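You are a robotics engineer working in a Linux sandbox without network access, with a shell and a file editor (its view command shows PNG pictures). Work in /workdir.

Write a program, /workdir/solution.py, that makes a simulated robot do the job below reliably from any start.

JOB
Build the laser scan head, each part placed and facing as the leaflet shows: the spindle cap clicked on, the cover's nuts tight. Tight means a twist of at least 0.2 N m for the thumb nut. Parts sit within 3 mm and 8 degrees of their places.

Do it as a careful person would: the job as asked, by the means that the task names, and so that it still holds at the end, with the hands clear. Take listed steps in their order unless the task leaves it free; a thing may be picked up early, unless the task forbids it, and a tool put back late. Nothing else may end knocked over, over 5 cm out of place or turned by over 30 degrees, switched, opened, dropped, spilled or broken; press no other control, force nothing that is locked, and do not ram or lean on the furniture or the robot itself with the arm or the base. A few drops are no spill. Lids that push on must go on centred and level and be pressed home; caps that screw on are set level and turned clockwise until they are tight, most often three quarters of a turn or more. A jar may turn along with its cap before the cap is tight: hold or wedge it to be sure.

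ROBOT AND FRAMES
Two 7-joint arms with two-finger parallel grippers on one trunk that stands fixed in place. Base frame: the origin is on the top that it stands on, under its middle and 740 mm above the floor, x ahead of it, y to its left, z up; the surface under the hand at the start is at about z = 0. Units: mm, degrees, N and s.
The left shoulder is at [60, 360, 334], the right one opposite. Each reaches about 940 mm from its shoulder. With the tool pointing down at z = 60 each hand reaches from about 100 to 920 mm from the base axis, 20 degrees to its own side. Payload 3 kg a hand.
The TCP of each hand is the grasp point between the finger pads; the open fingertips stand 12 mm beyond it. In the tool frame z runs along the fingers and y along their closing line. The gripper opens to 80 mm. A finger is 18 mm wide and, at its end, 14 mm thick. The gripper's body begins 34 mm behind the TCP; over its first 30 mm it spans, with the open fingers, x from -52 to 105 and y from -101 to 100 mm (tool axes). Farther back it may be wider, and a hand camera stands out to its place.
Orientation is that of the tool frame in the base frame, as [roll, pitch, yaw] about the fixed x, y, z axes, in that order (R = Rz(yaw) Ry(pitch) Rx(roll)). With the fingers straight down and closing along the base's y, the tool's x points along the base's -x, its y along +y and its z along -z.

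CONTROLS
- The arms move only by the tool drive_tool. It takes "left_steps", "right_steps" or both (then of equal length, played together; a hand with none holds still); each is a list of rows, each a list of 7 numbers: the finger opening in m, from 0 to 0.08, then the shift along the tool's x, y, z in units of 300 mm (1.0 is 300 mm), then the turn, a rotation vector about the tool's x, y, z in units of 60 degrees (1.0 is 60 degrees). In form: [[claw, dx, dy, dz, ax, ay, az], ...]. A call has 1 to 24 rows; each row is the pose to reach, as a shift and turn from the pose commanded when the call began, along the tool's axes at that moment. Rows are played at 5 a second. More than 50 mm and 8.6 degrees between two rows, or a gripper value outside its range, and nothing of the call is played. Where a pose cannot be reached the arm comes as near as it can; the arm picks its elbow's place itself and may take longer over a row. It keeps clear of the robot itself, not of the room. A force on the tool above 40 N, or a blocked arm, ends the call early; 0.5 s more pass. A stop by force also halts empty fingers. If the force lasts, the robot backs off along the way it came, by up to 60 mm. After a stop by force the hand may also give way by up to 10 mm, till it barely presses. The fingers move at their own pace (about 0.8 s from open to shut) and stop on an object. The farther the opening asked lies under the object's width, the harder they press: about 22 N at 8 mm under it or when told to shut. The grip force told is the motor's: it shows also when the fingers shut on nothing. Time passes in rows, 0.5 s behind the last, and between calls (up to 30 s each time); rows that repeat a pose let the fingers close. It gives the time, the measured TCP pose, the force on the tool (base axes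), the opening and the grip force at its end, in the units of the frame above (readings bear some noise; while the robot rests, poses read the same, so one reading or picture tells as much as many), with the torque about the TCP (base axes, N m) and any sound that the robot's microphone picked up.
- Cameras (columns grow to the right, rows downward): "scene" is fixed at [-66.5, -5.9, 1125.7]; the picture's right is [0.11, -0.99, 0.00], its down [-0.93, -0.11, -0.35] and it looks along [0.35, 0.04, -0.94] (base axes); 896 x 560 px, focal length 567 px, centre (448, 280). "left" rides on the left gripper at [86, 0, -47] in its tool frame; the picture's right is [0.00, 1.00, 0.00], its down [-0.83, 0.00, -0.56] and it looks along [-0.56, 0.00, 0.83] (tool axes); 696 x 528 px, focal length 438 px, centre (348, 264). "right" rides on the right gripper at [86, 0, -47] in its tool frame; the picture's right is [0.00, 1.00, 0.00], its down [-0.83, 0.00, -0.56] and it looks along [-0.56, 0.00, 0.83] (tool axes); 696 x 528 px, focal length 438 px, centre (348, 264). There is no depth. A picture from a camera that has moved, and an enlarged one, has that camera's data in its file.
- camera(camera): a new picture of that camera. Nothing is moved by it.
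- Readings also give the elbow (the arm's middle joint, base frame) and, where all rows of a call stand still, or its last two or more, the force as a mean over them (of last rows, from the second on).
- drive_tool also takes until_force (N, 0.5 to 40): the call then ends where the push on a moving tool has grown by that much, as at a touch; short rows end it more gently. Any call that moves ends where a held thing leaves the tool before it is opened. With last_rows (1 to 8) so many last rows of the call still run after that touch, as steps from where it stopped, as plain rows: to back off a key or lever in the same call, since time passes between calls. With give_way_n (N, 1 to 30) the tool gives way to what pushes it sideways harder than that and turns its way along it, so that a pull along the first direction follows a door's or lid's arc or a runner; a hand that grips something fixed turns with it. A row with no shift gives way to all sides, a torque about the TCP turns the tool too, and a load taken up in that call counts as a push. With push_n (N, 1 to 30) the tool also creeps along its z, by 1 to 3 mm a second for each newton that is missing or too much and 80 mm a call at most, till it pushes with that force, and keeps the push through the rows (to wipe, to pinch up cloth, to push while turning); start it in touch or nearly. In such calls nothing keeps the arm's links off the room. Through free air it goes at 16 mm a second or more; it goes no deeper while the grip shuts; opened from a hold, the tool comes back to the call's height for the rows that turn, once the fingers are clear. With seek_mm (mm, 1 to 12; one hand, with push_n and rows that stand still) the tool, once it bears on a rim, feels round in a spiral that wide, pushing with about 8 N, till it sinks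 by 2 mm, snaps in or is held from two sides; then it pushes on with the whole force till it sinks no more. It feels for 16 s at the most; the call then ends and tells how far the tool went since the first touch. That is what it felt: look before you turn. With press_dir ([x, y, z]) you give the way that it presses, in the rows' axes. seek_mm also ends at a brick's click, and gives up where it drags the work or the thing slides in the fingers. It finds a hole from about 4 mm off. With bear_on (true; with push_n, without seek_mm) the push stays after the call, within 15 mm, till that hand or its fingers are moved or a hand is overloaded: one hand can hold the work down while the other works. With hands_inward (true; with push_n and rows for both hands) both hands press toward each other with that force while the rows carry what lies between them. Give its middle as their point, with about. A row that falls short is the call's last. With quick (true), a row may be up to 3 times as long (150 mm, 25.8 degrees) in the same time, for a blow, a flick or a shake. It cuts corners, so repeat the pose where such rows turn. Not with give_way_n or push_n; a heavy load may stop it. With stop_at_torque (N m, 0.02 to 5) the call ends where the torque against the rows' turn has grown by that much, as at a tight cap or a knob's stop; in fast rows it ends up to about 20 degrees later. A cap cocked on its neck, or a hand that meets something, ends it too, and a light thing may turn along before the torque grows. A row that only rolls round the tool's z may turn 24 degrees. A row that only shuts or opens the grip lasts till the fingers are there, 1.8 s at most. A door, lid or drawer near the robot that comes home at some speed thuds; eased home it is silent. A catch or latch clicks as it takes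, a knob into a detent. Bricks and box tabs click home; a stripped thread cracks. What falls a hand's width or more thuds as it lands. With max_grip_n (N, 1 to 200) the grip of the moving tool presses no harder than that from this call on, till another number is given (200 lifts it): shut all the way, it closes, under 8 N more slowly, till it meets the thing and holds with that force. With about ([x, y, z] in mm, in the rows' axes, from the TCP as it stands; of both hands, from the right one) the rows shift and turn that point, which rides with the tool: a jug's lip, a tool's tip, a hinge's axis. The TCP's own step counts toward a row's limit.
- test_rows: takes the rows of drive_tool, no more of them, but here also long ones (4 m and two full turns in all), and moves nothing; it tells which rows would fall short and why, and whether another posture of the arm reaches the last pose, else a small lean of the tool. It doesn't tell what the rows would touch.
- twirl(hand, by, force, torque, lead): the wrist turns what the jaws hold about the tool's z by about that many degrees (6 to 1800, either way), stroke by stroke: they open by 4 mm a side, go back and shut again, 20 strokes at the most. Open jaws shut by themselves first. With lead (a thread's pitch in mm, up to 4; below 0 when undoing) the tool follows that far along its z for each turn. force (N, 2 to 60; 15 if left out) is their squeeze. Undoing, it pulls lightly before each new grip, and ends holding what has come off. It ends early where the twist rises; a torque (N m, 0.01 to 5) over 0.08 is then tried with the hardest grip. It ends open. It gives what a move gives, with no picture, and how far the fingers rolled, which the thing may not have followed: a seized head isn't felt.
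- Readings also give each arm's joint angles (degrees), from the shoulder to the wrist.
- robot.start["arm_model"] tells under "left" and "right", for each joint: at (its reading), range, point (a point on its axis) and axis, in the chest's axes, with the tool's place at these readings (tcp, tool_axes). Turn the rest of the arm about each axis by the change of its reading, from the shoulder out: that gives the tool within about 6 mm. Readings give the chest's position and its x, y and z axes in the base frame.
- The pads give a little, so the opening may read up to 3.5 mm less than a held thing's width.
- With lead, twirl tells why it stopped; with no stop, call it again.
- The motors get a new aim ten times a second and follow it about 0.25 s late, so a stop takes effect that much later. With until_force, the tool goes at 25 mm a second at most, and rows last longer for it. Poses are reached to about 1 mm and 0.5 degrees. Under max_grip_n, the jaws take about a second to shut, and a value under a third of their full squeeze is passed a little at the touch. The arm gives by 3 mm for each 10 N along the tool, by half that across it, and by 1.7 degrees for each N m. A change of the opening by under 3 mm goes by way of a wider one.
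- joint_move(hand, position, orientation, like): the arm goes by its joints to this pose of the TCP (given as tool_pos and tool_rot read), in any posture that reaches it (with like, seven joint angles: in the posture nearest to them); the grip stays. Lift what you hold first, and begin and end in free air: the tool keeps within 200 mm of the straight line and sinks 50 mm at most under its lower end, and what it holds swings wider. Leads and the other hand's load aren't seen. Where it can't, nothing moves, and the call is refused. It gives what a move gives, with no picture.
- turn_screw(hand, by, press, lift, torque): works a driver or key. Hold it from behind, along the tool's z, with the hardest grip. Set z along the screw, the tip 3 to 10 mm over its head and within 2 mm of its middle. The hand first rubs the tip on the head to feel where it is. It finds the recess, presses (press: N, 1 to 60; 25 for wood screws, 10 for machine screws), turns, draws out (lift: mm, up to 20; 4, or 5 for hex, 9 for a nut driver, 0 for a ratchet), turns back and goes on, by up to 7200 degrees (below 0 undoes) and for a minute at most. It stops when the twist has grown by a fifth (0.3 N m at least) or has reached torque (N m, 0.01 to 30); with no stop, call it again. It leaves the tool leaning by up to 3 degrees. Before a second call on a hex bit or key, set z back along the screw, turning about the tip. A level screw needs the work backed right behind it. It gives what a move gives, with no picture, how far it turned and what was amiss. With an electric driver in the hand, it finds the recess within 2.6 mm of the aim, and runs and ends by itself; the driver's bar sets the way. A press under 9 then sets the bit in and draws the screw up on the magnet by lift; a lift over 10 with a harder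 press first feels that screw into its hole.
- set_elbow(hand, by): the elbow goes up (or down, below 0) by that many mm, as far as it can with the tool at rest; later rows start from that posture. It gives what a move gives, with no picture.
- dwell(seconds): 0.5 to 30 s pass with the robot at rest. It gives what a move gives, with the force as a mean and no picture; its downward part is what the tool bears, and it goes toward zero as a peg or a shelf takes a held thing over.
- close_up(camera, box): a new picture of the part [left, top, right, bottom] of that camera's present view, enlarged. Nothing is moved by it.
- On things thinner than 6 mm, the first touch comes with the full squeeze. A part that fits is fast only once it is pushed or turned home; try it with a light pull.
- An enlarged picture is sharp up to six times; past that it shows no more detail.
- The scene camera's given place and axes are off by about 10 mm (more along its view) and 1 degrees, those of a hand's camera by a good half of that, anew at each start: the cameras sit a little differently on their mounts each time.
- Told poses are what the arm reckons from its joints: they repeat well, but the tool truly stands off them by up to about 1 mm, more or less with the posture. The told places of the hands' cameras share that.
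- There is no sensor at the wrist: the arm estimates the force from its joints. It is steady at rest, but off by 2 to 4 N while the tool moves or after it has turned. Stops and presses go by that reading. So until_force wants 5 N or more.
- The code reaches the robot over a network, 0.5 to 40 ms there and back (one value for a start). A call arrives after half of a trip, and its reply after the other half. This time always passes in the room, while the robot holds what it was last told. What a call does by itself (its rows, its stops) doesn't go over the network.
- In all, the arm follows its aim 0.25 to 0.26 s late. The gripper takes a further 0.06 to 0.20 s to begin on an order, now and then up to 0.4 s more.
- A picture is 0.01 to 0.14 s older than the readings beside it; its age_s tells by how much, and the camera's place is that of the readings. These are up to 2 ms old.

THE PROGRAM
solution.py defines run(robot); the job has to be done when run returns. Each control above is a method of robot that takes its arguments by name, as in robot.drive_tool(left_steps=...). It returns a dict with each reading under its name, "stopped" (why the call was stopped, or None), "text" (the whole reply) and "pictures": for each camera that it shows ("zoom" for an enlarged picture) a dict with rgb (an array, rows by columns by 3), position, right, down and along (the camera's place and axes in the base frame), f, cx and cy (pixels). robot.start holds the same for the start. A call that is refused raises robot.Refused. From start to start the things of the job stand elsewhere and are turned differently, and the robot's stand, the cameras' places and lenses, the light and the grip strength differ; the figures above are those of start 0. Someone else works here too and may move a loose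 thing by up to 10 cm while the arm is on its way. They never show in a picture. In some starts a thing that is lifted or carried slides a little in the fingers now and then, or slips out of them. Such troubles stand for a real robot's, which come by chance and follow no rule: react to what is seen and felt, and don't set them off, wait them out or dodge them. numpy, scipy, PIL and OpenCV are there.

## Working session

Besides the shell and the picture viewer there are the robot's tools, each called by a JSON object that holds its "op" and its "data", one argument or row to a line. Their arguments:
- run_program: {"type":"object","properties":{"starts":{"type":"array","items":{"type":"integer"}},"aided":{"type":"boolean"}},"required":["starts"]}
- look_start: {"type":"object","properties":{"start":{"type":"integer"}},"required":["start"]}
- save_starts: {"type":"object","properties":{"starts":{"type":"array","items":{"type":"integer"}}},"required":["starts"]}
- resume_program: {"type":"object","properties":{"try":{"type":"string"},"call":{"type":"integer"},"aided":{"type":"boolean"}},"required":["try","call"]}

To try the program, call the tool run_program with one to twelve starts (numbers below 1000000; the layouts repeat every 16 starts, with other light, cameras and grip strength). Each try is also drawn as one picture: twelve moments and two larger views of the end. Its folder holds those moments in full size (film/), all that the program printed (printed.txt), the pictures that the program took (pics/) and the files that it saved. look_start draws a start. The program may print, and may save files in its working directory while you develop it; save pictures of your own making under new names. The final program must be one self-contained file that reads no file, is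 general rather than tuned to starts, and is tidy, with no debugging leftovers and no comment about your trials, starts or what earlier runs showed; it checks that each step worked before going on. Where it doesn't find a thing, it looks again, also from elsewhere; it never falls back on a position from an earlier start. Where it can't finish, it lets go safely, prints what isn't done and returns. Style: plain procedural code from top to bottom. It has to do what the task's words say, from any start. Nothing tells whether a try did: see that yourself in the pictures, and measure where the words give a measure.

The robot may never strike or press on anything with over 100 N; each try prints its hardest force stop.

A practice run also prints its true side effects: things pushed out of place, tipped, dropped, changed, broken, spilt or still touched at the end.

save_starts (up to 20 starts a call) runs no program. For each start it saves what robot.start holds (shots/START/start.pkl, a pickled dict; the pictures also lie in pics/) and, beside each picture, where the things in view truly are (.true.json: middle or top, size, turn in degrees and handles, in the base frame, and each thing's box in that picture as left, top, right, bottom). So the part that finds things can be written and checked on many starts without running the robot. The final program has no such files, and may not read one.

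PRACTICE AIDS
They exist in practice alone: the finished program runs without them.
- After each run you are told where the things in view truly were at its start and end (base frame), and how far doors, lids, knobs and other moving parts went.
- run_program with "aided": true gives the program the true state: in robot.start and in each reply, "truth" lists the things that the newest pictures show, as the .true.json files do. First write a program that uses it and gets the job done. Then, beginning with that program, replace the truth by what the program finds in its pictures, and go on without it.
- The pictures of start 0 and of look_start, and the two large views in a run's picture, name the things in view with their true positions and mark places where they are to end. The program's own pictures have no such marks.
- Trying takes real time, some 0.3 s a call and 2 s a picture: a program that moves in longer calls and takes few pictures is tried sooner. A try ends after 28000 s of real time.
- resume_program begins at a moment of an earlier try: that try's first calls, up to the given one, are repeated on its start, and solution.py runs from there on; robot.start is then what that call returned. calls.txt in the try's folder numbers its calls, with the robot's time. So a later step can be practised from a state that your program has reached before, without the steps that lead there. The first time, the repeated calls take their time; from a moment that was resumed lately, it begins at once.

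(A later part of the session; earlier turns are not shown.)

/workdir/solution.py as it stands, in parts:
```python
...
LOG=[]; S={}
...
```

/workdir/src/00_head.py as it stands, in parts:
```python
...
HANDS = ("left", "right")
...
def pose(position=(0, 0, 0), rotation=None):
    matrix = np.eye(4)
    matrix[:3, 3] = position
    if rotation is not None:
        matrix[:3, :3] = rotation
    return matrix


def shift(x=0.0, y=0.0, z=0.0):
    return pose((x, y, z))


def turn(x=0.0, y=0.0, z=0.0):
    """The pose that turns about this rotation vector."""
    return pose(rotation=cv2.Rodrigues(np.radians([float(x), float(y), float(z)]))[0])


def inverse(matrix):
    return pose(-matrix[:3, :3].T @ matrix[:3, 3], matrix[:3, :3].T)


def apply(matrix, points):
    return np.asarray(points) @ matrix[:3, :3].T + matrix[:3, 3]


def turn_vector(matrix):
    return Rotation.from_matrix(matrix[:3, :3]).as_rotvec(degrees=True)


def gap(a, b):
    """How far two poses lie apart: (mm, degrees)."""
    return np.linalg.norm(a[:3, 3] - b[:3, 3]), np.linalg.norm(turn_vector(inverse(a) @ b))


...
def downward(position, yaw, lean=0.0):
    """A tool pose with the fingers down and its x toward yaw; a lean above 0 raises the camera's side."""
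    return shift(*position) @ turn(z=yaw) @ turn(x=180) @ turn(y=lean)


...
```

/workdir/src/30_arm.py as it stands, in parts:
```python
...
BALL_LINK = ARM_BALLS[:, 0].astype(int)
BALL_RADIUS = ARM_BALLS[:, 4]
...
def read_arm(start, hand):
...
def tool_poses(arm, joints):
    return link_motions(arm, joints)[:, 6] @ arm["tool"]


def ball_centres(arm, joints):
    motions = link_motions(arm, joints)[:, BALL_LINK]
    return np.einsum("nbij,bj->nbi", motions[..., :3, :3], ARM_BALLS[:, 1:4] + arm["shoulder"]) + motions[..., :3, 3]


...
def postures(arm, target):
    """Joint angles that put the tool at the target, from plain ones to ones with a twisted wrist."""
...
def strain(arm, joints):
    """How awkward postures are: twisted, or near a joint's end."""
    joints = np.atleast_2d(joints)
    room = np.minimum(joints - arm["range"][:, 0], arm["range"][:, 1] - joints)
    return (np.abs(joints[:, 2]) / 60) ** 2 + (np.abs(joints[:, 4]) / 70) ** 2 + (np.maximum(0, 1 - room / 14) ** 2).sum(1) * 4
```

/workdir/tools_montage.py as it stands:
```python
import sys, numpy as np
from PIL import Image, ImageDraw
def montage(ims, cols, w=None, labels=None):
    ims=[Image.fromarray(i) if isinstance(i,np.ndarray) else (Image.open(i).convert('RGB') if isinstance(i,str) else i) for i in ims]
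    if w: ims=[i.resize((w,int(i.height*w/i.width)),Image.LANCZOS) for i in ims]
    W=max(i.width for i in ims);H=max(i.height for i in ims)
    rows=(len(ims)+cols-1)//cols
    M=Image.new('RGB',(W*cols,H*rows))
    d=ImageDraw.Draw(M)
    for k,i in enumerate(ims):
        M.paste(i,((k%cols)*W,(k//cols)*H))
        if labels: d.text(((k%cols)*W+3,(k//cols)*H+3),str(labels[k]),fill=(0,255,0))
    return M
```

```bash
cd /workdir; python3 -c "
import pickle,numpy as np
np.set_printoptions(precision=0,suppress=True)
def bp(s,uv,axis,val):
    p=pickle.load(open(f'shots/{s}/start.pkl','rb'))['pictures']['scene']
    for u,v in uv:
        d=p['along']+p['right']*(u-p['cx'])/p['f']+p['down']*(v-p['cy'])/p['f']
        print(s,(u,v),p['position']+d*(val-p['position'][axis])/d[axis])
bp(8,[(715,350),(805,350),(760,385),(695,290),(695,303),(878,308),(755,285),(785,285),(860,0),(885,0)],1,0)
bp(5,[(740,290),(840,0)],1,0)
bp(3,[(443,390),(477,390)],2,105)
bp(0,[(265,555),(540,555)],2,900)
bp(3,[(300,365),(268,450),(200,430)],2,8)
"
cat > dev/plan0.py <<'E'
POLE=np.array([(0,0,30,55),(0,0,90,50),(55,0,95,35)]+[(-z*0.25+20,0,z,35) for z in range(140,900,50)],float)
S={};LOG=[]
def note(r):
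    if 'left_tool_pos' in r: S['r']=r
    return r
def tool(h):
    r=S['r']; return pose(r[h+'_tool_pos'],Rotation.from_euler('xyz',r[h+'_tool_rot'],degrees=True).as_matrix())
def setup(robot):
    note(robot.start); S['arms']={h:read_arm(robot.start,h) for h in HANDS}; S['op']={h:80 for h in HANDS}
    lf=[t for t in robot.start.get('truth',[]) if t['name']=='leaflet']
    g=np.array([(x,-96+193*s,265*s*k) for x in np.linspace(-210,210,22) for s in np.linspace(0,1,18) for k in (1,)])
    S['leaf']=cKDTree(apply(shift(*lf[0]['centre'][:2])@turn(z=lf[0]['yaw']),g))
def clearance(h,q,floor=85):
    arm=S['arms'][h]; o=HANDS[1-HANDS.index(h)]
    c=ball_centres(arm,q); far=BALL_LINK>=4
    own=c[:,BALL_LINK<=1]
    d=(np.linalg.norm(c[:,far,None]-own[:,None],axis=3)-BALL_RADIUS[far,None]-BALL_RADIUS[BALL_LINK<=1]).min((1,2))
    ob=np.vstack([arm['foot'],S['arms'][o]['foot'],POLE,np.c_[ball_centres(S['arms'][o],S['r'][o+'_joint angles'])[0],BALL_RADIUS]])
    m=BALL_LINK>=2
    d=np.minimum(d,(np.linalg.norm(c[:,m,None]-ob[:,:3],axis=3)-BALL_RADIUS[m,None]-ob[:,3]).min((1,2)))
    d=np.minimum(d,(S['leaf'].query(c[:,m])[0]-BALL_RADIUS[m]).min(1)-10)
    d=np.minimum(d,(c[:,m,2]-BALL_RADIUS[m]).min(1)-floor+15)
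    d=np.minimum(d,(c[:,m,1]-BALL_RADIUS[m]).min(1)+S.get('wall',560))
    d=np.minimum(d,760-(c[:,m,0]+BALL_RADIUS[m]).max(1))
    return d
def jmove(robot,h,T,q):
    r=note(robot.joint_move(hand=h,position=[float(v) for v in T[:3,3]],orientation=[float(v) for v in Rotation.from_matrix(T[:3,:3]).as_euler('xyz',degrees=True)],like=[float(v) for v in q]))
    if r['stopped']: print('STOP',r['stopped'])
    return r
def go(robot,h,T,floor=85,need=15):
    arm=S['arms'][h]; q0=np.array(S['r'][h+'_joint angles']); qs=postures(arm,T)
    if not len(qs): return False
    c=clearance(h,qs,floor); qs=qs[c>need]
    if not len(qs): return False
    qs=qs[np.argsort(strain(arm,qs)+np.abs(qs-q0).max(1)/400)]
    ok=lambda a,b: clearance(h,np.linspace(a,b,25),floor)[1:].min()>need-5
    for q in qs[:4]:
        vias=[[]]
        if not ok(q0,q):
            sy=arm['shoulder'][1]; vias=[]
            for P in ((400,sy*0.7,300),(380,sy*0.3,330),(420,sy,330)):
                V=downward(P,180); v=postures(arm,V); v=v[np.argmin(strain(arm,v))].copy(); v[6]=(q0[6]+q[6])/2
                if ok(q0,v) and ok(v,q): vias=[[v]]; break
        for via in vias:
            try:
                for v in via: jmove(robot,h,tool_poses(arm,v)[0],v)
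                t0=S['r']['t']; r=jmove(robot,h,T,q)
                print('go',h,np.round(T[:3,3]),'dq',np.abs(q-q0).max().round(),'dt',round(r['t']-t0,1),'err',np.round(gap(T,tool(h)),2),'qerr',np.abs(q-r[h+'_joint angles']).max().round(1))
                return True
            except robot.Refused as e:
                print('refused',e); q0=np.array(S['r'][h+'_joint angles'])
    return False
def line(robot,h,T,op=None,step=45,hold=0,**kw):
    if op is not None: S['op'][h]=op
    D=inverse(tool(h))@T; d=D[:3,3]; w=turn_vector(D)
    n=int(max(1,np.ceil(np.linalg.norm(d)/step),np.ceil(np.linalg.norm(w)/8)))
    rows=[[float(v) for v in (S['op'][h]/1000,*(d*i/n/300),*(w*i/n/60))] for i in list(range(1,n+1))+[n]*hold]
    r=note(robot.drive_tool(**{h+'_steps':rows},**kw))
    if r['stopped']: print('STOP',r['stopped'])
    return r
def snap(robot,cam,tag,box=None):
    r=robot.camera(camera=cam) if box is None else robot.close_up(camera=cam,box=[int(b) for b in box])
    p=list(r['pictures'].values())[0]
    LOG.append(dict(tag=tag,cam=cam,pic=p,read={k:v for k,v in S['r'].items() if k not in('pictures',)},truth=r.get('truth')))
    return p
def dump():
    import pickle; pickle.dump(LOG,open('log.pkl','wb'))
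def lookpose(t,yaw,d,lean=0):
    T=downward((0,0,0),yaw,lean)
    T[:3,3]=np.array(t,float)-T[:3,:3]@(np.array([85.7,0,-47.7])+d*np.array([-0.5616,0,0.8274])); return T
def thing(robot,name,k=0): return [t for t in robot.start['truth'] if t['name']==name][k]
E
cat src/00_head.py src/30_arm.py dev/plan0.py > solution.py; cat >> solution.py <<'E'
def run(robot):
    setup(robot); S['wall']=600
    names={t['name']:t for t in robot.start['truth']}
    print(go(robot,'right',downward((370,-380,420),180)))
    def views(h,name,specs,z):
        t=names[name]; c=np.array(t['centre']); 
        for yaw,d,lean in specs:
            for dy in (0,20,-20):
                if go(robot,h,lookpose(c,t['yaw']+yaw+dy,d,lean)):
                    w=348/z; snap(robot,h,name,None if z==1 else [348-w,264-w*528/696,348+w,264+w*528/696]); break
    views('left','scan head chassis',[(20,330,0),(110,330,0),(200,330,0),(290,330,0),(60,300,34),(240,260,20)],1)
    for n in ['laser module','collimator lens','slit plate','beam shaper','corner mirror','scan lens','sloped mirror','beam sensor','polygon mirror','spindle cap']:
        views('left',n,[(25,250,-20),(115,250,-20),(205,250,-20),(295,250,-20),(0,250,34)] if n not in('polygon mirror','spindle cap') else [(25,250,-20),(205,250,0),(0,250,34)],4)
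    go(robot,'left',downward((370,380,420),180))
    views('right','scan head chassis',[(20,330,0),(110,330,0),(200,330,0),(290,330,0)],1)
    views('right','thumb nut',[(20,250,-20),(200,250,-20),(110,250,0),(0,250,34)],6)
    views('right','clear cover',[(20,330,0),(110,330,0),(200,330,0),(290,330,0),(90,330,30)],1)
    dump()
E
```

```text
8 (715, 350) [61.  0.  3.]
8 (805, 350) [-38.   0.  22.]
8 (760, 385) [  6.   0. -31.]
8 (695, 290) [91.  0. 75.]
8 (695, 303) [90.  0. 59.]
8 (878, 308) [-105.    0.   83.]
8 (755, 285) [23.  0. 91.]
8 (785, 285) [-9.  0. 95.]
8 (860, 0) [-49.   0. 403.]
8 (885, 0) [-72.   0. 402.]
5 (740, 290) [-6.  0. 98.]
5 (840, 0) [-104.    0.  533.]
3 (443, 390) [ 54.  32. 105.]
3 (477, 390) [ 61. -21. 105.]
0 (265, 555) [-95.  57. 900.]
0 (540, 555) [-84. -41. 900.]
3 (300, 365) [ 61. 282.   8.]
3 (268, 450) [-86. 311.   8.]
3 (200, 430) [-70. 431.   8.]
```

{"op": "run_program", "data": {
  "starts": [7],
  "aided": true
}}

```text
start 7: the program ran to its end; ended at 258 s after 125 calls; force stops 0; side effects: none; picture: runs/006_start7/film.png
truly, at the start (base frame, mm): scan head chassis middle [240.0, -13.0, 36.0], turned 8.0 degrees; laser module middle [381.0, 242.0, 21.0], turned 118.0 degrees; collimator lens middle [439.0, 260.0, 21.0], turned -36.0 degrees; slit plate middle [280.0, 256.0, 21.0], turned -13.0 degrees; beam shaper middle [461.0, -38.0, 18.0], turned -56.0 degrees; corner mirror middle [183.0, 254.0, 20.0], turned 59.0 degrees; scan lens middle [426.0, 35.0, 18.0], turned -14.0 degrees; sloped mirror middle [453.0, 118.0, 18.0], turned -172.0 degrees; beam sensor middle [391.0, 140.0, 16.0], turned 62.0 degrees; polygon mirror middle [491.0, -113.0, 7.0], turned -161.0 degrees; clear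 cover middle [291.0, -389.0, 12.0], turned -51.0 degrees; spindle cap middle [286.0, 142.0, 8.0], turned -164.0 degrees; thumb nut middle [493.0, -375.0, 9.0], turned -116.0 degrees; thumb nut middle [269.0, -189.0, 9.0], turned -125.0 degrees; leaflet middle [671.0, -14.0, 133.0], turned -90.0 degrees
truly, at the end (base frame, mm): scan head chassis middle [240.0, -13.0, 36.0], turned 8.0 degrees; laser module middle [381.0, 242.0, 21.0], turned 118.0 degrees; collimator lens middle [439.0, 260.0, 21.0], turned -36.0 degrees; slit plate middle [280.0, 256.0, 21.0], turned -13.0 degrees; beam shaper middle [461.0, -38.0, 18.0], turned -56.0 degrees; corner mirror middle [183.0, 254.0, 20.0], turned 59.0 degrees; scan lens middle [426.0, 35.0, 18.0], turned -14.0 degrees; sloped mirror middle [453.0, 118.0, 18.0], turned -172.0 degrees; beam sensor middle [391.0, 140.0, 16.0], turned 62.0 degrees; polygon mirror middle [491.0, -113.0, 7.0], turned -161.0 degrees; clear cover middle [291.0, -389.0, 12.0], turned -51.0 degrees; spindle cap middle [286.0, 142.0, 8.0], turned -164.0 degrees; thumb nut middle [493.0, -375.0, 9.0], turned -116.0 degrees; thumb nut middle [269.0, -189.0, 9.0], turned -125.0 degrees
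0 dt 3.8 err [0.27 0.3 ] qerr 4.0
go left [172. 149. 151.] dq 89.0 dt 3.4 err [0.29 0.19] qerr 1.9
go left [288. 243. 151.] dq 75.0 dt 2.8 err [0.73 0.36] qerr 1.2
refused it found no way there; nothing moved
refused it found no way there; nothing moved
refused it found no way there; nothing moved
go left [175. 211. 183.] dq 98.0 dt 3.4 err [0.61 0.37] qerr 4.2
go left [530.  55. 149.] dq 149.0 dt 4.2 err [0.27 0.3 ] qerr 1.1
go left [406. 139. 149.] dq 54.0 dt 2.0 err [0.72 0.26] qerr 10.0
go left [322.  15. 149.] dq 199.0 dt 5.4 err [0.35 0.35] qerr 28.9
go left [446. -69. 149.] dq 301.0 dt 7.8 err [0.69 0.2 ] qerr 0.2
go left [384.  46. 181.] dq 128.0 dt 3.8 err [0.79 0.09] qerr 2.1
go left [364.  60. 149.] dq 171.0 dt 4.7 err [0.42 0.34] qerr 2.2
go left [511.  29. 149.] dq 297.0 dt 7.7 err [0.4  0.14] qerr 3.2
go left [542. 176. 149.] dq 54.0 dt 2.0 err [0.63 0.35] qerr 0.8
go left [395. 207. 149.] dq 56.0 dt 2.0 err [0.44 0.43] qerr 1.4
go left [496. 124. 181.] dq 109.0 dt 3.3 err [0.42 0.22] qerr 0.6
go left [397. 246. 147.] dq 140.0 dt 4.0 err [0.55 0.1 ] qerr 0.3
go left [285. 146. 147.] dq 84.0 dt 2.7 err [0.83 0.22] qerr 8.3
go left [385.  34. 147.] dq 163.0 dt 4.6 err [0.48 0.28] qerr 0.4
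go left [497. 134. 147.] dq 53.0 dt 2.2 err [0.52 0.1 ] qerr 0.7
go left [371. 101. 179.] dq 123.0 dt 3.7 err [0.32 0.19] qerr 6.5
go left [ 415. -187.  138.] dq 146.0 dt 4.1 err [0.53 0.11] qerr 1.1
go left [530. -75. 166.] dq 198.0 dt 5.4 err [0.59 0.22] qerr 3.6
go left [532. -99. 170.] dq 140.0 dt 4.1 err [0.35 0.26] qerr 0.6
go left [206.  73. 139.] dq 83.0 dt 3.1 err [0.77 0.1 ] qerr 0.3
go left [327. 178. 167.] dq 203.0 dt 5.5 err [0.34 0.33] qerr 1.3
go left [328. 154. 171.] dq 128.0 dt 3.7 err [0.55 0.37] qerr 0.9
go left [370. 380. 420.] dq 41.0 dt 1.9 err [0.37 0.24] qerr 0.2
go right [328.  34. 261.] dq 149.0 dt 4.2 err [0.06 0.25] qerr 4.2
go right [193.  75. 261.] dq 89.0 dt 3.1 err [0.14 0.1 ] qerr 1.5
go right [152. -60. 261.] dq 245.0 dt 6.5 err [0.36 0.1 ] qerr 0.5
go right [ 287. -101.  261.] dq 109.0 dt 3.3 err [0.64 0.33] qerr 0.3
go right [ 242. -291.  140.] dq 145.0 dt 4.2 err [0.39 0.14] qerr 1.8
go right [296. -87. 140.] dq 251.0 dt 6.6 err [0.47 0.15] qerr 8.7
go right [ 322. -203.  168.] dq 61.0 dt 2.5 err [0.65 0.35] qerr 2.3
go right [ 294. -153.  172.] dq 151.0 dt 4.3 err [0.31 0.29] qerr 5.9
go right [ 376. -440.  237.] dq 156.0 dt 4.5 err [0.57 0.14] qerr 1.6
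go right [ 342. -304.  237.] dq 261.0 dt 6.8 err [0.51 0.22] qerr 0.2
```

```bash
cd /workdir; grep -c refused runs/006_start7/printed.txt; grep -B1 -A1 refused runs/006_start7/printed.txt | head -30; python3 -c "
from tools_montage import *
import pickle
L=pickle.load(open('runs/006_start7/log.pkl','rb'))
import collections
print(collections.Counter(l['tag'] for l in L))
def wb(a):
    a=a.astype(np.float32)/255; a=a**0.75; a*=np.array([1,1.5,2.3]); return (np.clip(a,0,1)*255).astype(np.uint8)[::-1,::-1]
for k,names in enumerate([['laser module','collimator lens','slit plate','beam shaper'],['corner mirror','scan lens','sloped mirror','beam sensor']]):
    ims=[]
    for n in names:
        r=[wb(l['pic']['rgb'][:,84:612]) for l in L if l['tag']==n]; ims+=(r+[r[0]*0]*5)[:5]
    montage(ims,5,380).save(f'view/p{k}.png')
montage([wb(l['pic']['rgb'][:,84:612]) for l in L if l['tag'] in('polygon mirror','spindle cap','thumb nut')],5,380).save('view/p2.png')
"
```

```text
3
go left [288. 243. 151.] dq 75.0 dt 2.8 err [0.73 0.36] qerr 1.2
refused it found no way there; nothing moved
refused it found no way there; nothing moved
refused it found no way there; nothing moved
go left [175. 211. 183.] dq 98.0 dt 3.4 err [0.61 0.37] qerr 4.2
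Counter({'scan head chassis': 10, 'laser module': 5, 'collimator lens': 5, 'beam shaper': 5, 'scan lens': 5, 'sloped mirror': 5, 'beam sensor': 5, 'slit plate': 4, 'thumb nut': 4, 'corner mirror': 3, 'polygon mirror': 3, 'spindle cap': 3, 'clear cover': 2})
```

View /workdir/view/p0.png

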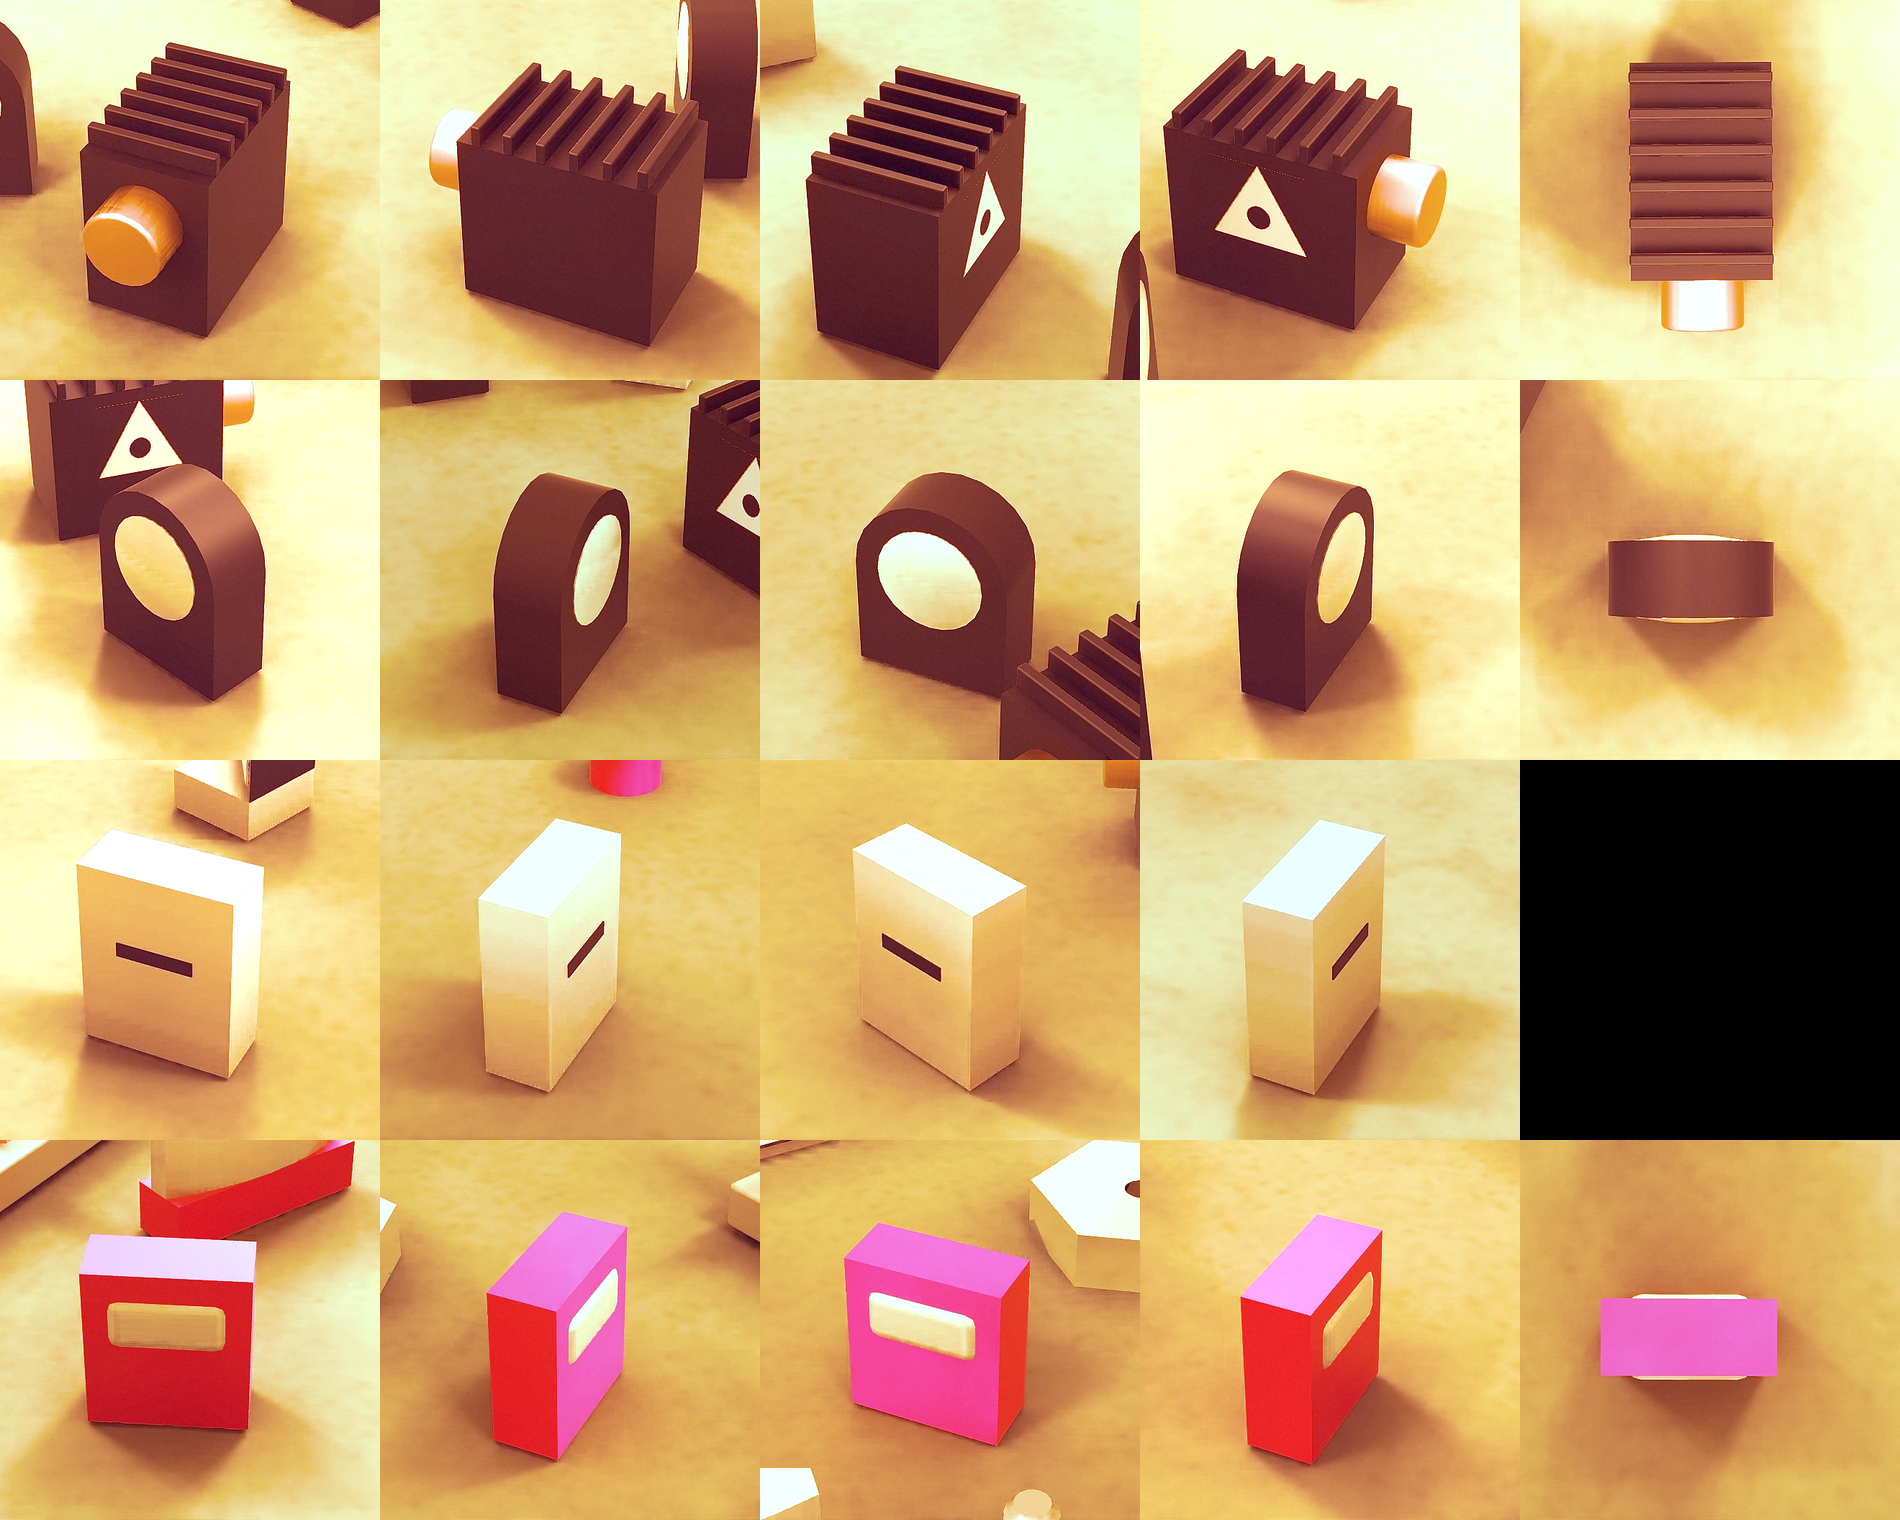

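View /workdir/view/p1.png

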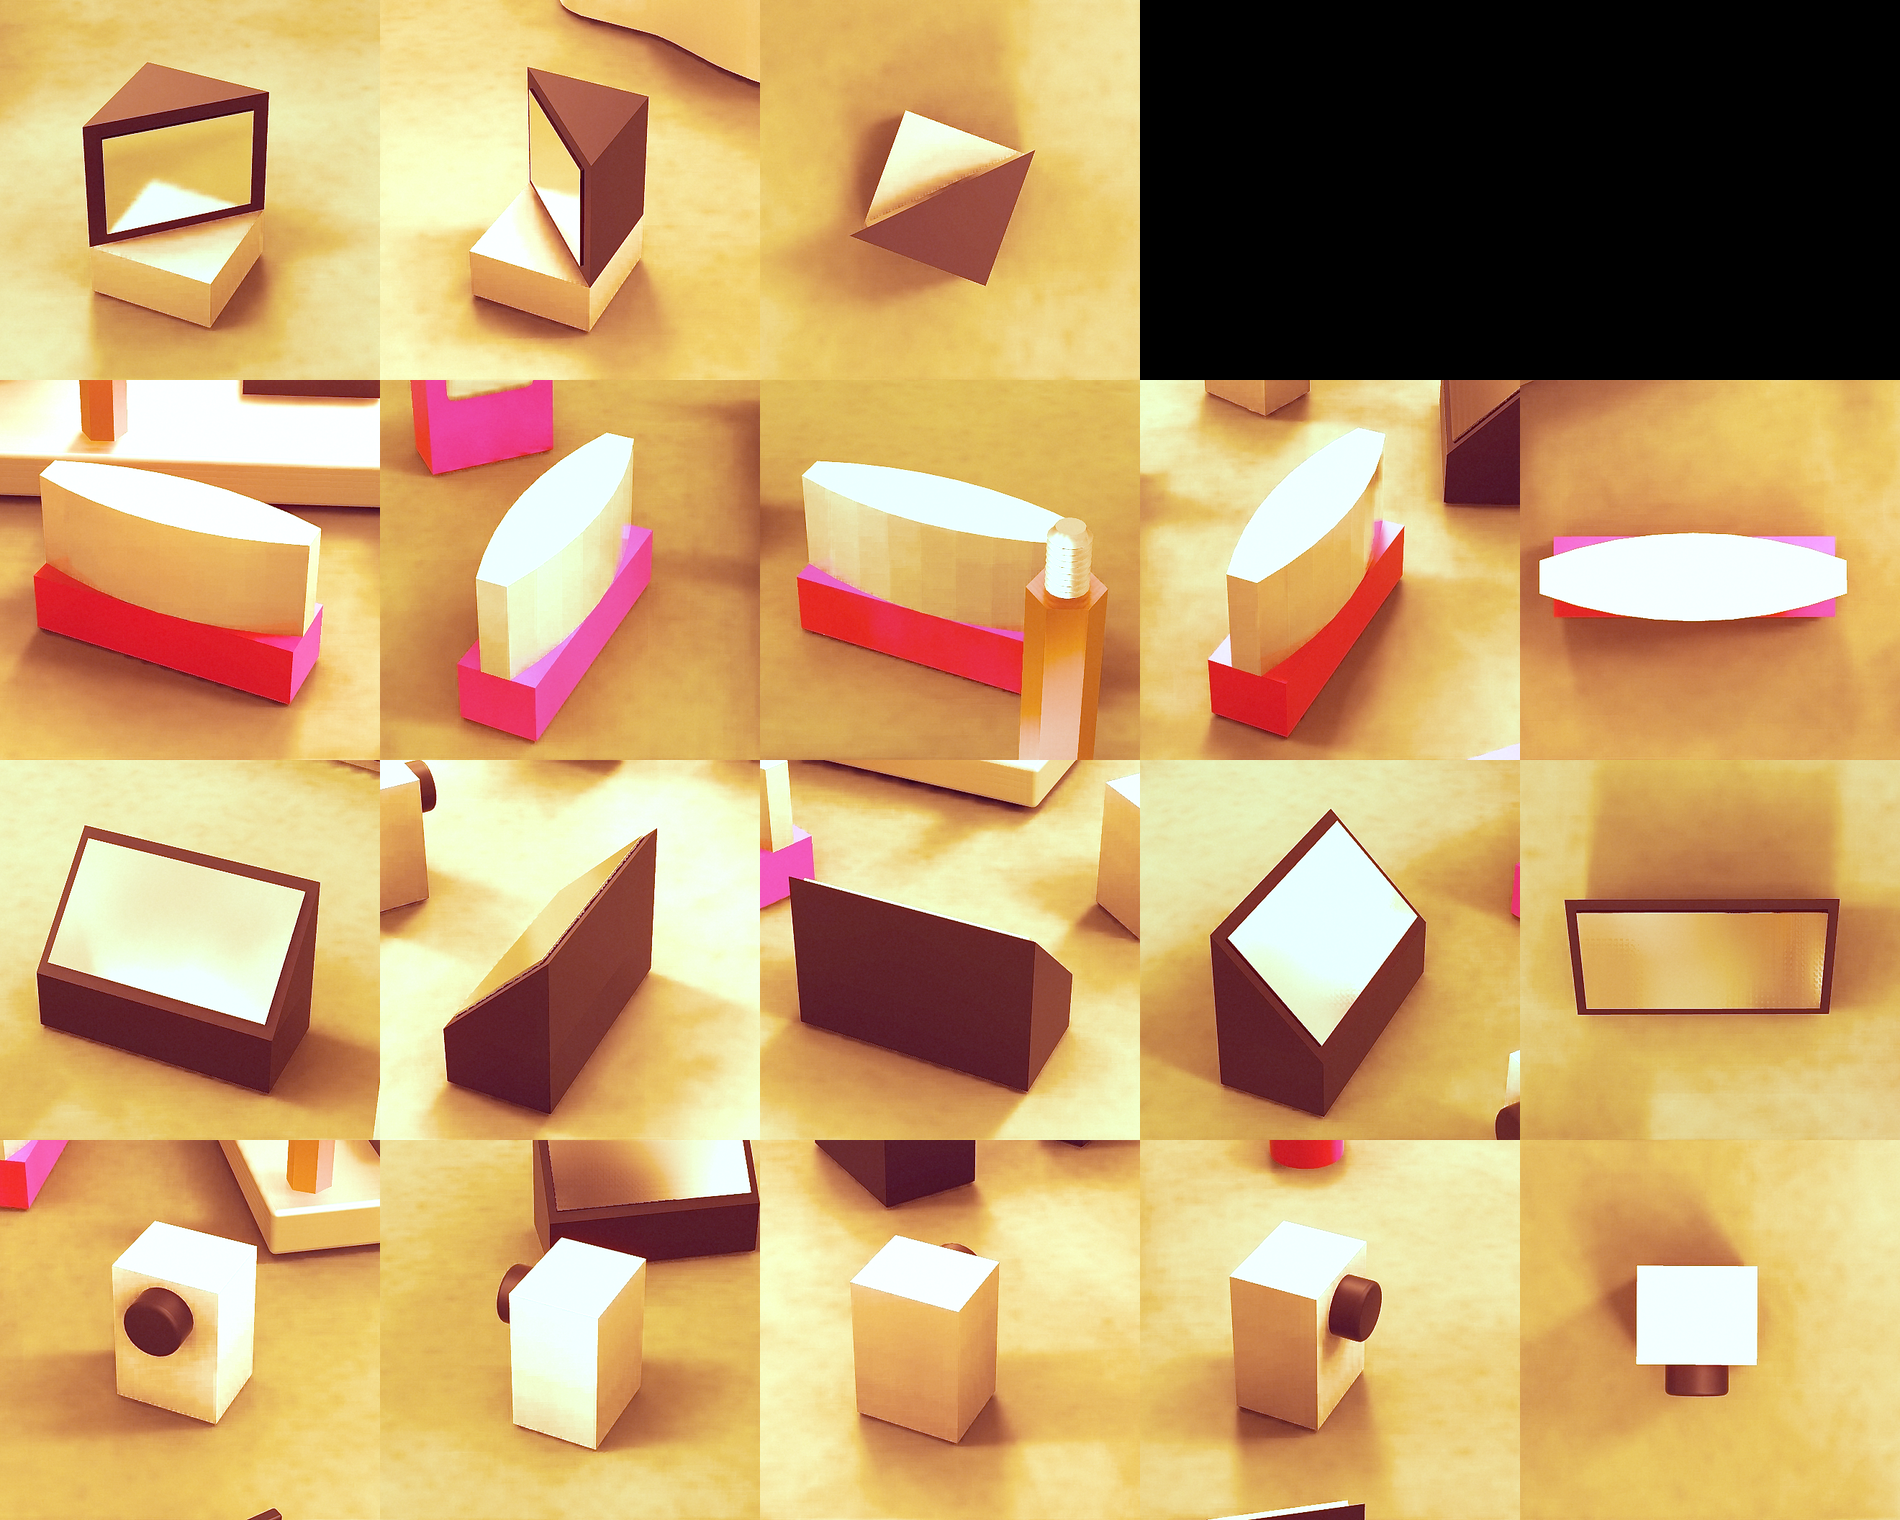

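View /workdir/view/p2.png

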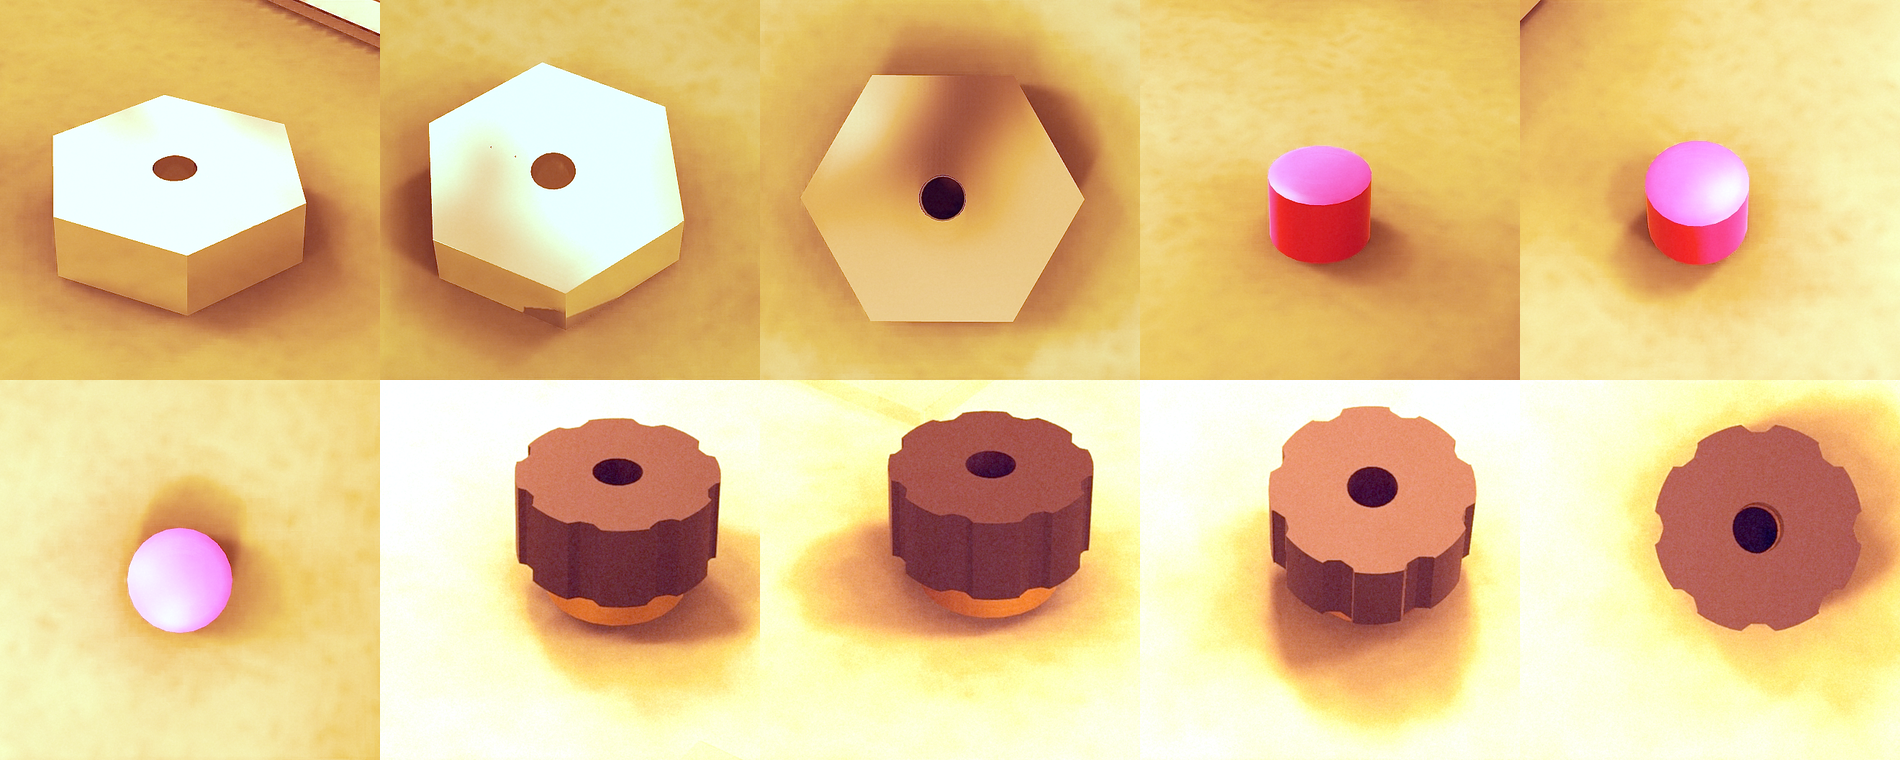

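```bash
cd /workdir
cat src/00_head.py src/30_arm.py dev/plan0.py > solution.py; cat >> solution.py <<'E'
def run(robot):
    setup(robot); S['wall']=620
    names={t['name']:t for t in robot.start['truth']}
    go(robot,'right',downward((370,-380,420),180))
    def views(h,name,specs):
        t=names[name]; F=shift(*t['centre'][:2])@turn(z=t['yaw'])
        for c,yaw,d,lean,zs in specs:
            for dy in (0,20,-20):
                if go(robot,h,lookpose(apply(F,c),t['yaw']+yaw+dy,d,lean)):
                    for z in zs:
                        w=348/z; snap(robot,h,name,None if z==1 else [348-w,264-w*528/696,348+w,264+w*528/696])
                    break
    views('left','scan head chassis',[((0,0,10),90,330,34,[1]),((0,0,10),270,300,10,[1]),((0,0,10),0,330,0,[1]),((0,0,10),180,330,0,[1]),
       ((-60,45,10),90,260,34,[1,2.5]),((50,45,10),90,260,34,[1,2.5]),((-60,-40,10),270,260,34,[1,2.5]),((50,-40,10),270,260,34,[1,2.5]),
       ((-90,-50,14),200,270,-20,[1,6]),((85,-35,30),-40,270,-20,[1,4]),((128,0,55),30,250,-20,[1,6]),((90,45,14),100,270,-20,[1,5])])
    go(robot,'left',downward((370,380,420),180))
    views('right','clear cover',[((0,0,10),20,330,0,[1,2.5]),((0,0,10),110,330,0,[1,2.5]),((0,0,10),200,330,0,[1,2.5]),((0,0,10),290,330,0,[1,2.5]),((0,0,10),90,330,30,[1,2.5]),((128,0,0),20,250,0,[1,6]),((-128,0,0),200,250,0,[1,6])])
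    for P,yaw,lean in (((350,-380,400),90,10),((400,-330,380),135,10),((400,-300,380),180,20)):
        if go(robot,'right',downward(P,yaw,lean)): snap(robot,'right','wall')
    dump()
E
```

```text
(no output)
```

{"op": "run_program", "data": {
  "starts": [1],
  "aided": true
}}

```text
start 1: the program ran to its end; ended at 64 s after 53 calls; force stops 0; side effects: none; picture: runs/007_start1/film.png
truly, at the start (base frame, mm): scan head chassis middle [337.0, -59.0, 36.0], turned -92.0 degrees; laser module middle [375.0, 430.0, 21.0], turned 151.0 degrees; collimator lens middle [291.0, 120.0, 21.0], turned -94.0 degrees; slit plate middle [481.0, 152.0, 21.0], turned 104.0 degrees; beam shaper middle [419.0, 260.0, 18.0], turned -70.0 degrees; corner mirror middle [478.0, 217.0, 20.0], turned -84.0 degrees; scan lens middle [274.0, 313.0, 18.0], turned 157.0 degrees; polygon mirror middle [485.0, -42.0, 7.0], turned -85.0 degrees; clear cover middle [295.0, -398.0, 12.0], turned -93.0 degrees; thumb nut middle [566.0, -271.0, 9.0], turned 141.0 degrees; thumb nut middle [576.0, -378.0, 9.0], turned 13.0 degrees; leaflet middle [656.0, 46.0, 133.0], turned -86.0 degrees
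truly, at the end (base frame, mm): scan head chassis middle [337.0, -59.0, 36.0], turned -92.0 degrees; laser module middle [375.0, 430.0, 21.0], turned 151.0 degrees; collimator lens middle [291.0, 120.0, 21.0], turned -94.0 degrees; slit plate middle [481.0, 152.0, 21.0], turned 104.0 degrees; beam shaper middle [419.0, 260.0, 18.0], turned -70.0 degrees; corner mirror middle [478.0, 217.0, 20.0], turned -84.0 degrees; scan lens middle [274.0, 313.0, 18.0], turned 157.0 degrees; sloped mirror middle [100.0, 25.0, 18.0], turned 69.0 degrees; beam sensor middle [136.0, 257.0, 16.0], turned 101.0 degrees; polygon mirror middle [485.0, -42.0, 7.0], turned -85.0 degrees; clear cover middle [295.0, -398.0, 12.0], turned -93.0 degrees; spindle cap middle [106.0, 94.0, 8.0], turned -28.0 degrees; thumb nut middle [566.0, -271.0, 9.0], turned 141.0 degrees; thumb nut middle [576.0, -378.0, 9.0], turned 13.0 degrees
go right [ 370. -380.  420.] dq 28.0 dt 1.6 err [0.78 0.3 ] qerr 0.3
go left [294. -57. 253.] dq 90.0 dt 2.9 err [0.42 0.28] qerr 3.4
go left [290. -57. 222.] dq 126.0 dt 3.7 err [0.37 0.13] qerr 14.5
go left [ 334. -159.  235.] dq 242.0 dt 6.4 err [0.24 0.17] qerr 0.5
go left [340.  41. 235.] dq 149.0 dt 4.2 err [0.7  0.24] qerr 0.6
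go left [340.   1. 183.] dq 71.0 dt 2.4 err [0.5  0.17] qerr 6.1
go left [ 337. -109.  183.] dq 18.0 dt 1.4 err [0.45 0.18] qerr 2.6
go left [343.   1. 183.] dq 98.0 dt 3.1 err [0.35 0.39] qerr 1.8
go left [ 339. -109.  183.] dq 16.0 dt 1.3 err [0.63 0.41] qerr 0.3
go left [252. 149. 157.] dq 148.0 dt 4.2 err [0.81 0.1 ] qerr 3.3
refused it found no way there; nothing moved
refused it found no way there; nothing moved
refused it found no way there; nothing moved
go left [ 253. -256.  173.] dq 269.0 dt 7.2 err [0.19 0.22] qerr 2.7
refused it found no way there; nothing moved
refused it found no way there; nothing moved
refused it found no way there; nothing moved
refused it found no way there; nothing moved
go left [ 500. -134.  157.] dq 67.0 dt 2.5 err [0.83 0.22] qerr 1.2
go left [370. 380. 420.] dq 129.0 dt 3.8 err [0.64 0.3 ] qerr 0.2
go right [ 355. -478.  235.] dq 141.0 dt 4.0 err [0.3 0.1] qerr 1.9
go right [ 390. -369.  235.] dq 52.0 dt 2.0 err [0.37 0.17] qerr 2.1
go right [ 305. -216.  159.] dq 274.0 dt 7.4 err [0.44 0.2 ] qerr 2.9
go right [ 350. -380.  400.] dq 70.0 dt 2.8 err [0.24 0.28] qerr 1.0
go right [ 400. -330.  380.] dq 32.0 dt 1.5 err [0.67 0.21] qerr 1.0
go right [ 400. -300.  380.] dq 37.0 dt 1.7 err [0.64 0.1 ] qerr 0.1
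```

```bash
cd /workdir; python3 -c "
from tools_montage import *
import pickle
L=pickle.load(open('runs/007_start1/log.pkl','rb'))
print([(i,l['tag'][:5],round(l['pic']['f']/438.2,1)) for i,l in enumerate(L)])
Z=[i for i,l in enumerate(L) if l['pic']['f']>1500 and l['tag'][0]=='s']
montage([L[i]['pic']['rgb'][::-1,::-1] for i in Z],3,600).save('view/a.png')
Z=[i for i,l in enumerate(L) if l['tag'][0]!='s']
montage([L[i]['pic']['rgb'][::-1,::-1] for i in Z],3,500).save('view/b.png')
"
```

```text
[(0, 'scan ', 1.0), (1, 'scan ', 1.0), (2, 'scan ', 1.0), (3, 'scan ', 1.0), (4, 'scan ', 1.0), (5, 'scan ', 2.5), (6, 'scan ', 1.0), (7, 'scan ', 2.5), (8, 'scan ', 1.0), (9, 'scan ', 2.5), (10, 'scan ', 1.0), (11, 'scan ', 2.5), (12, 'scan ', 1.0), (13, 'scan ', 6.0), (14, 'scan ', 1.0), (15, 'scan ', 4.0), (16, 'scan ', 1.0), (17, 'scan ', 5.0), (18, 'clear', 1.0), (19, 'clear', 2.5), (20, 'clear', 1.0), (21, 'clear', 2.5), (22, 'clear', 1.0), (23, 'clear', 6.0), (24, 'wall', 1.0), (25, 'wall', 1.0), (26, 'wall', 1.0)]
```

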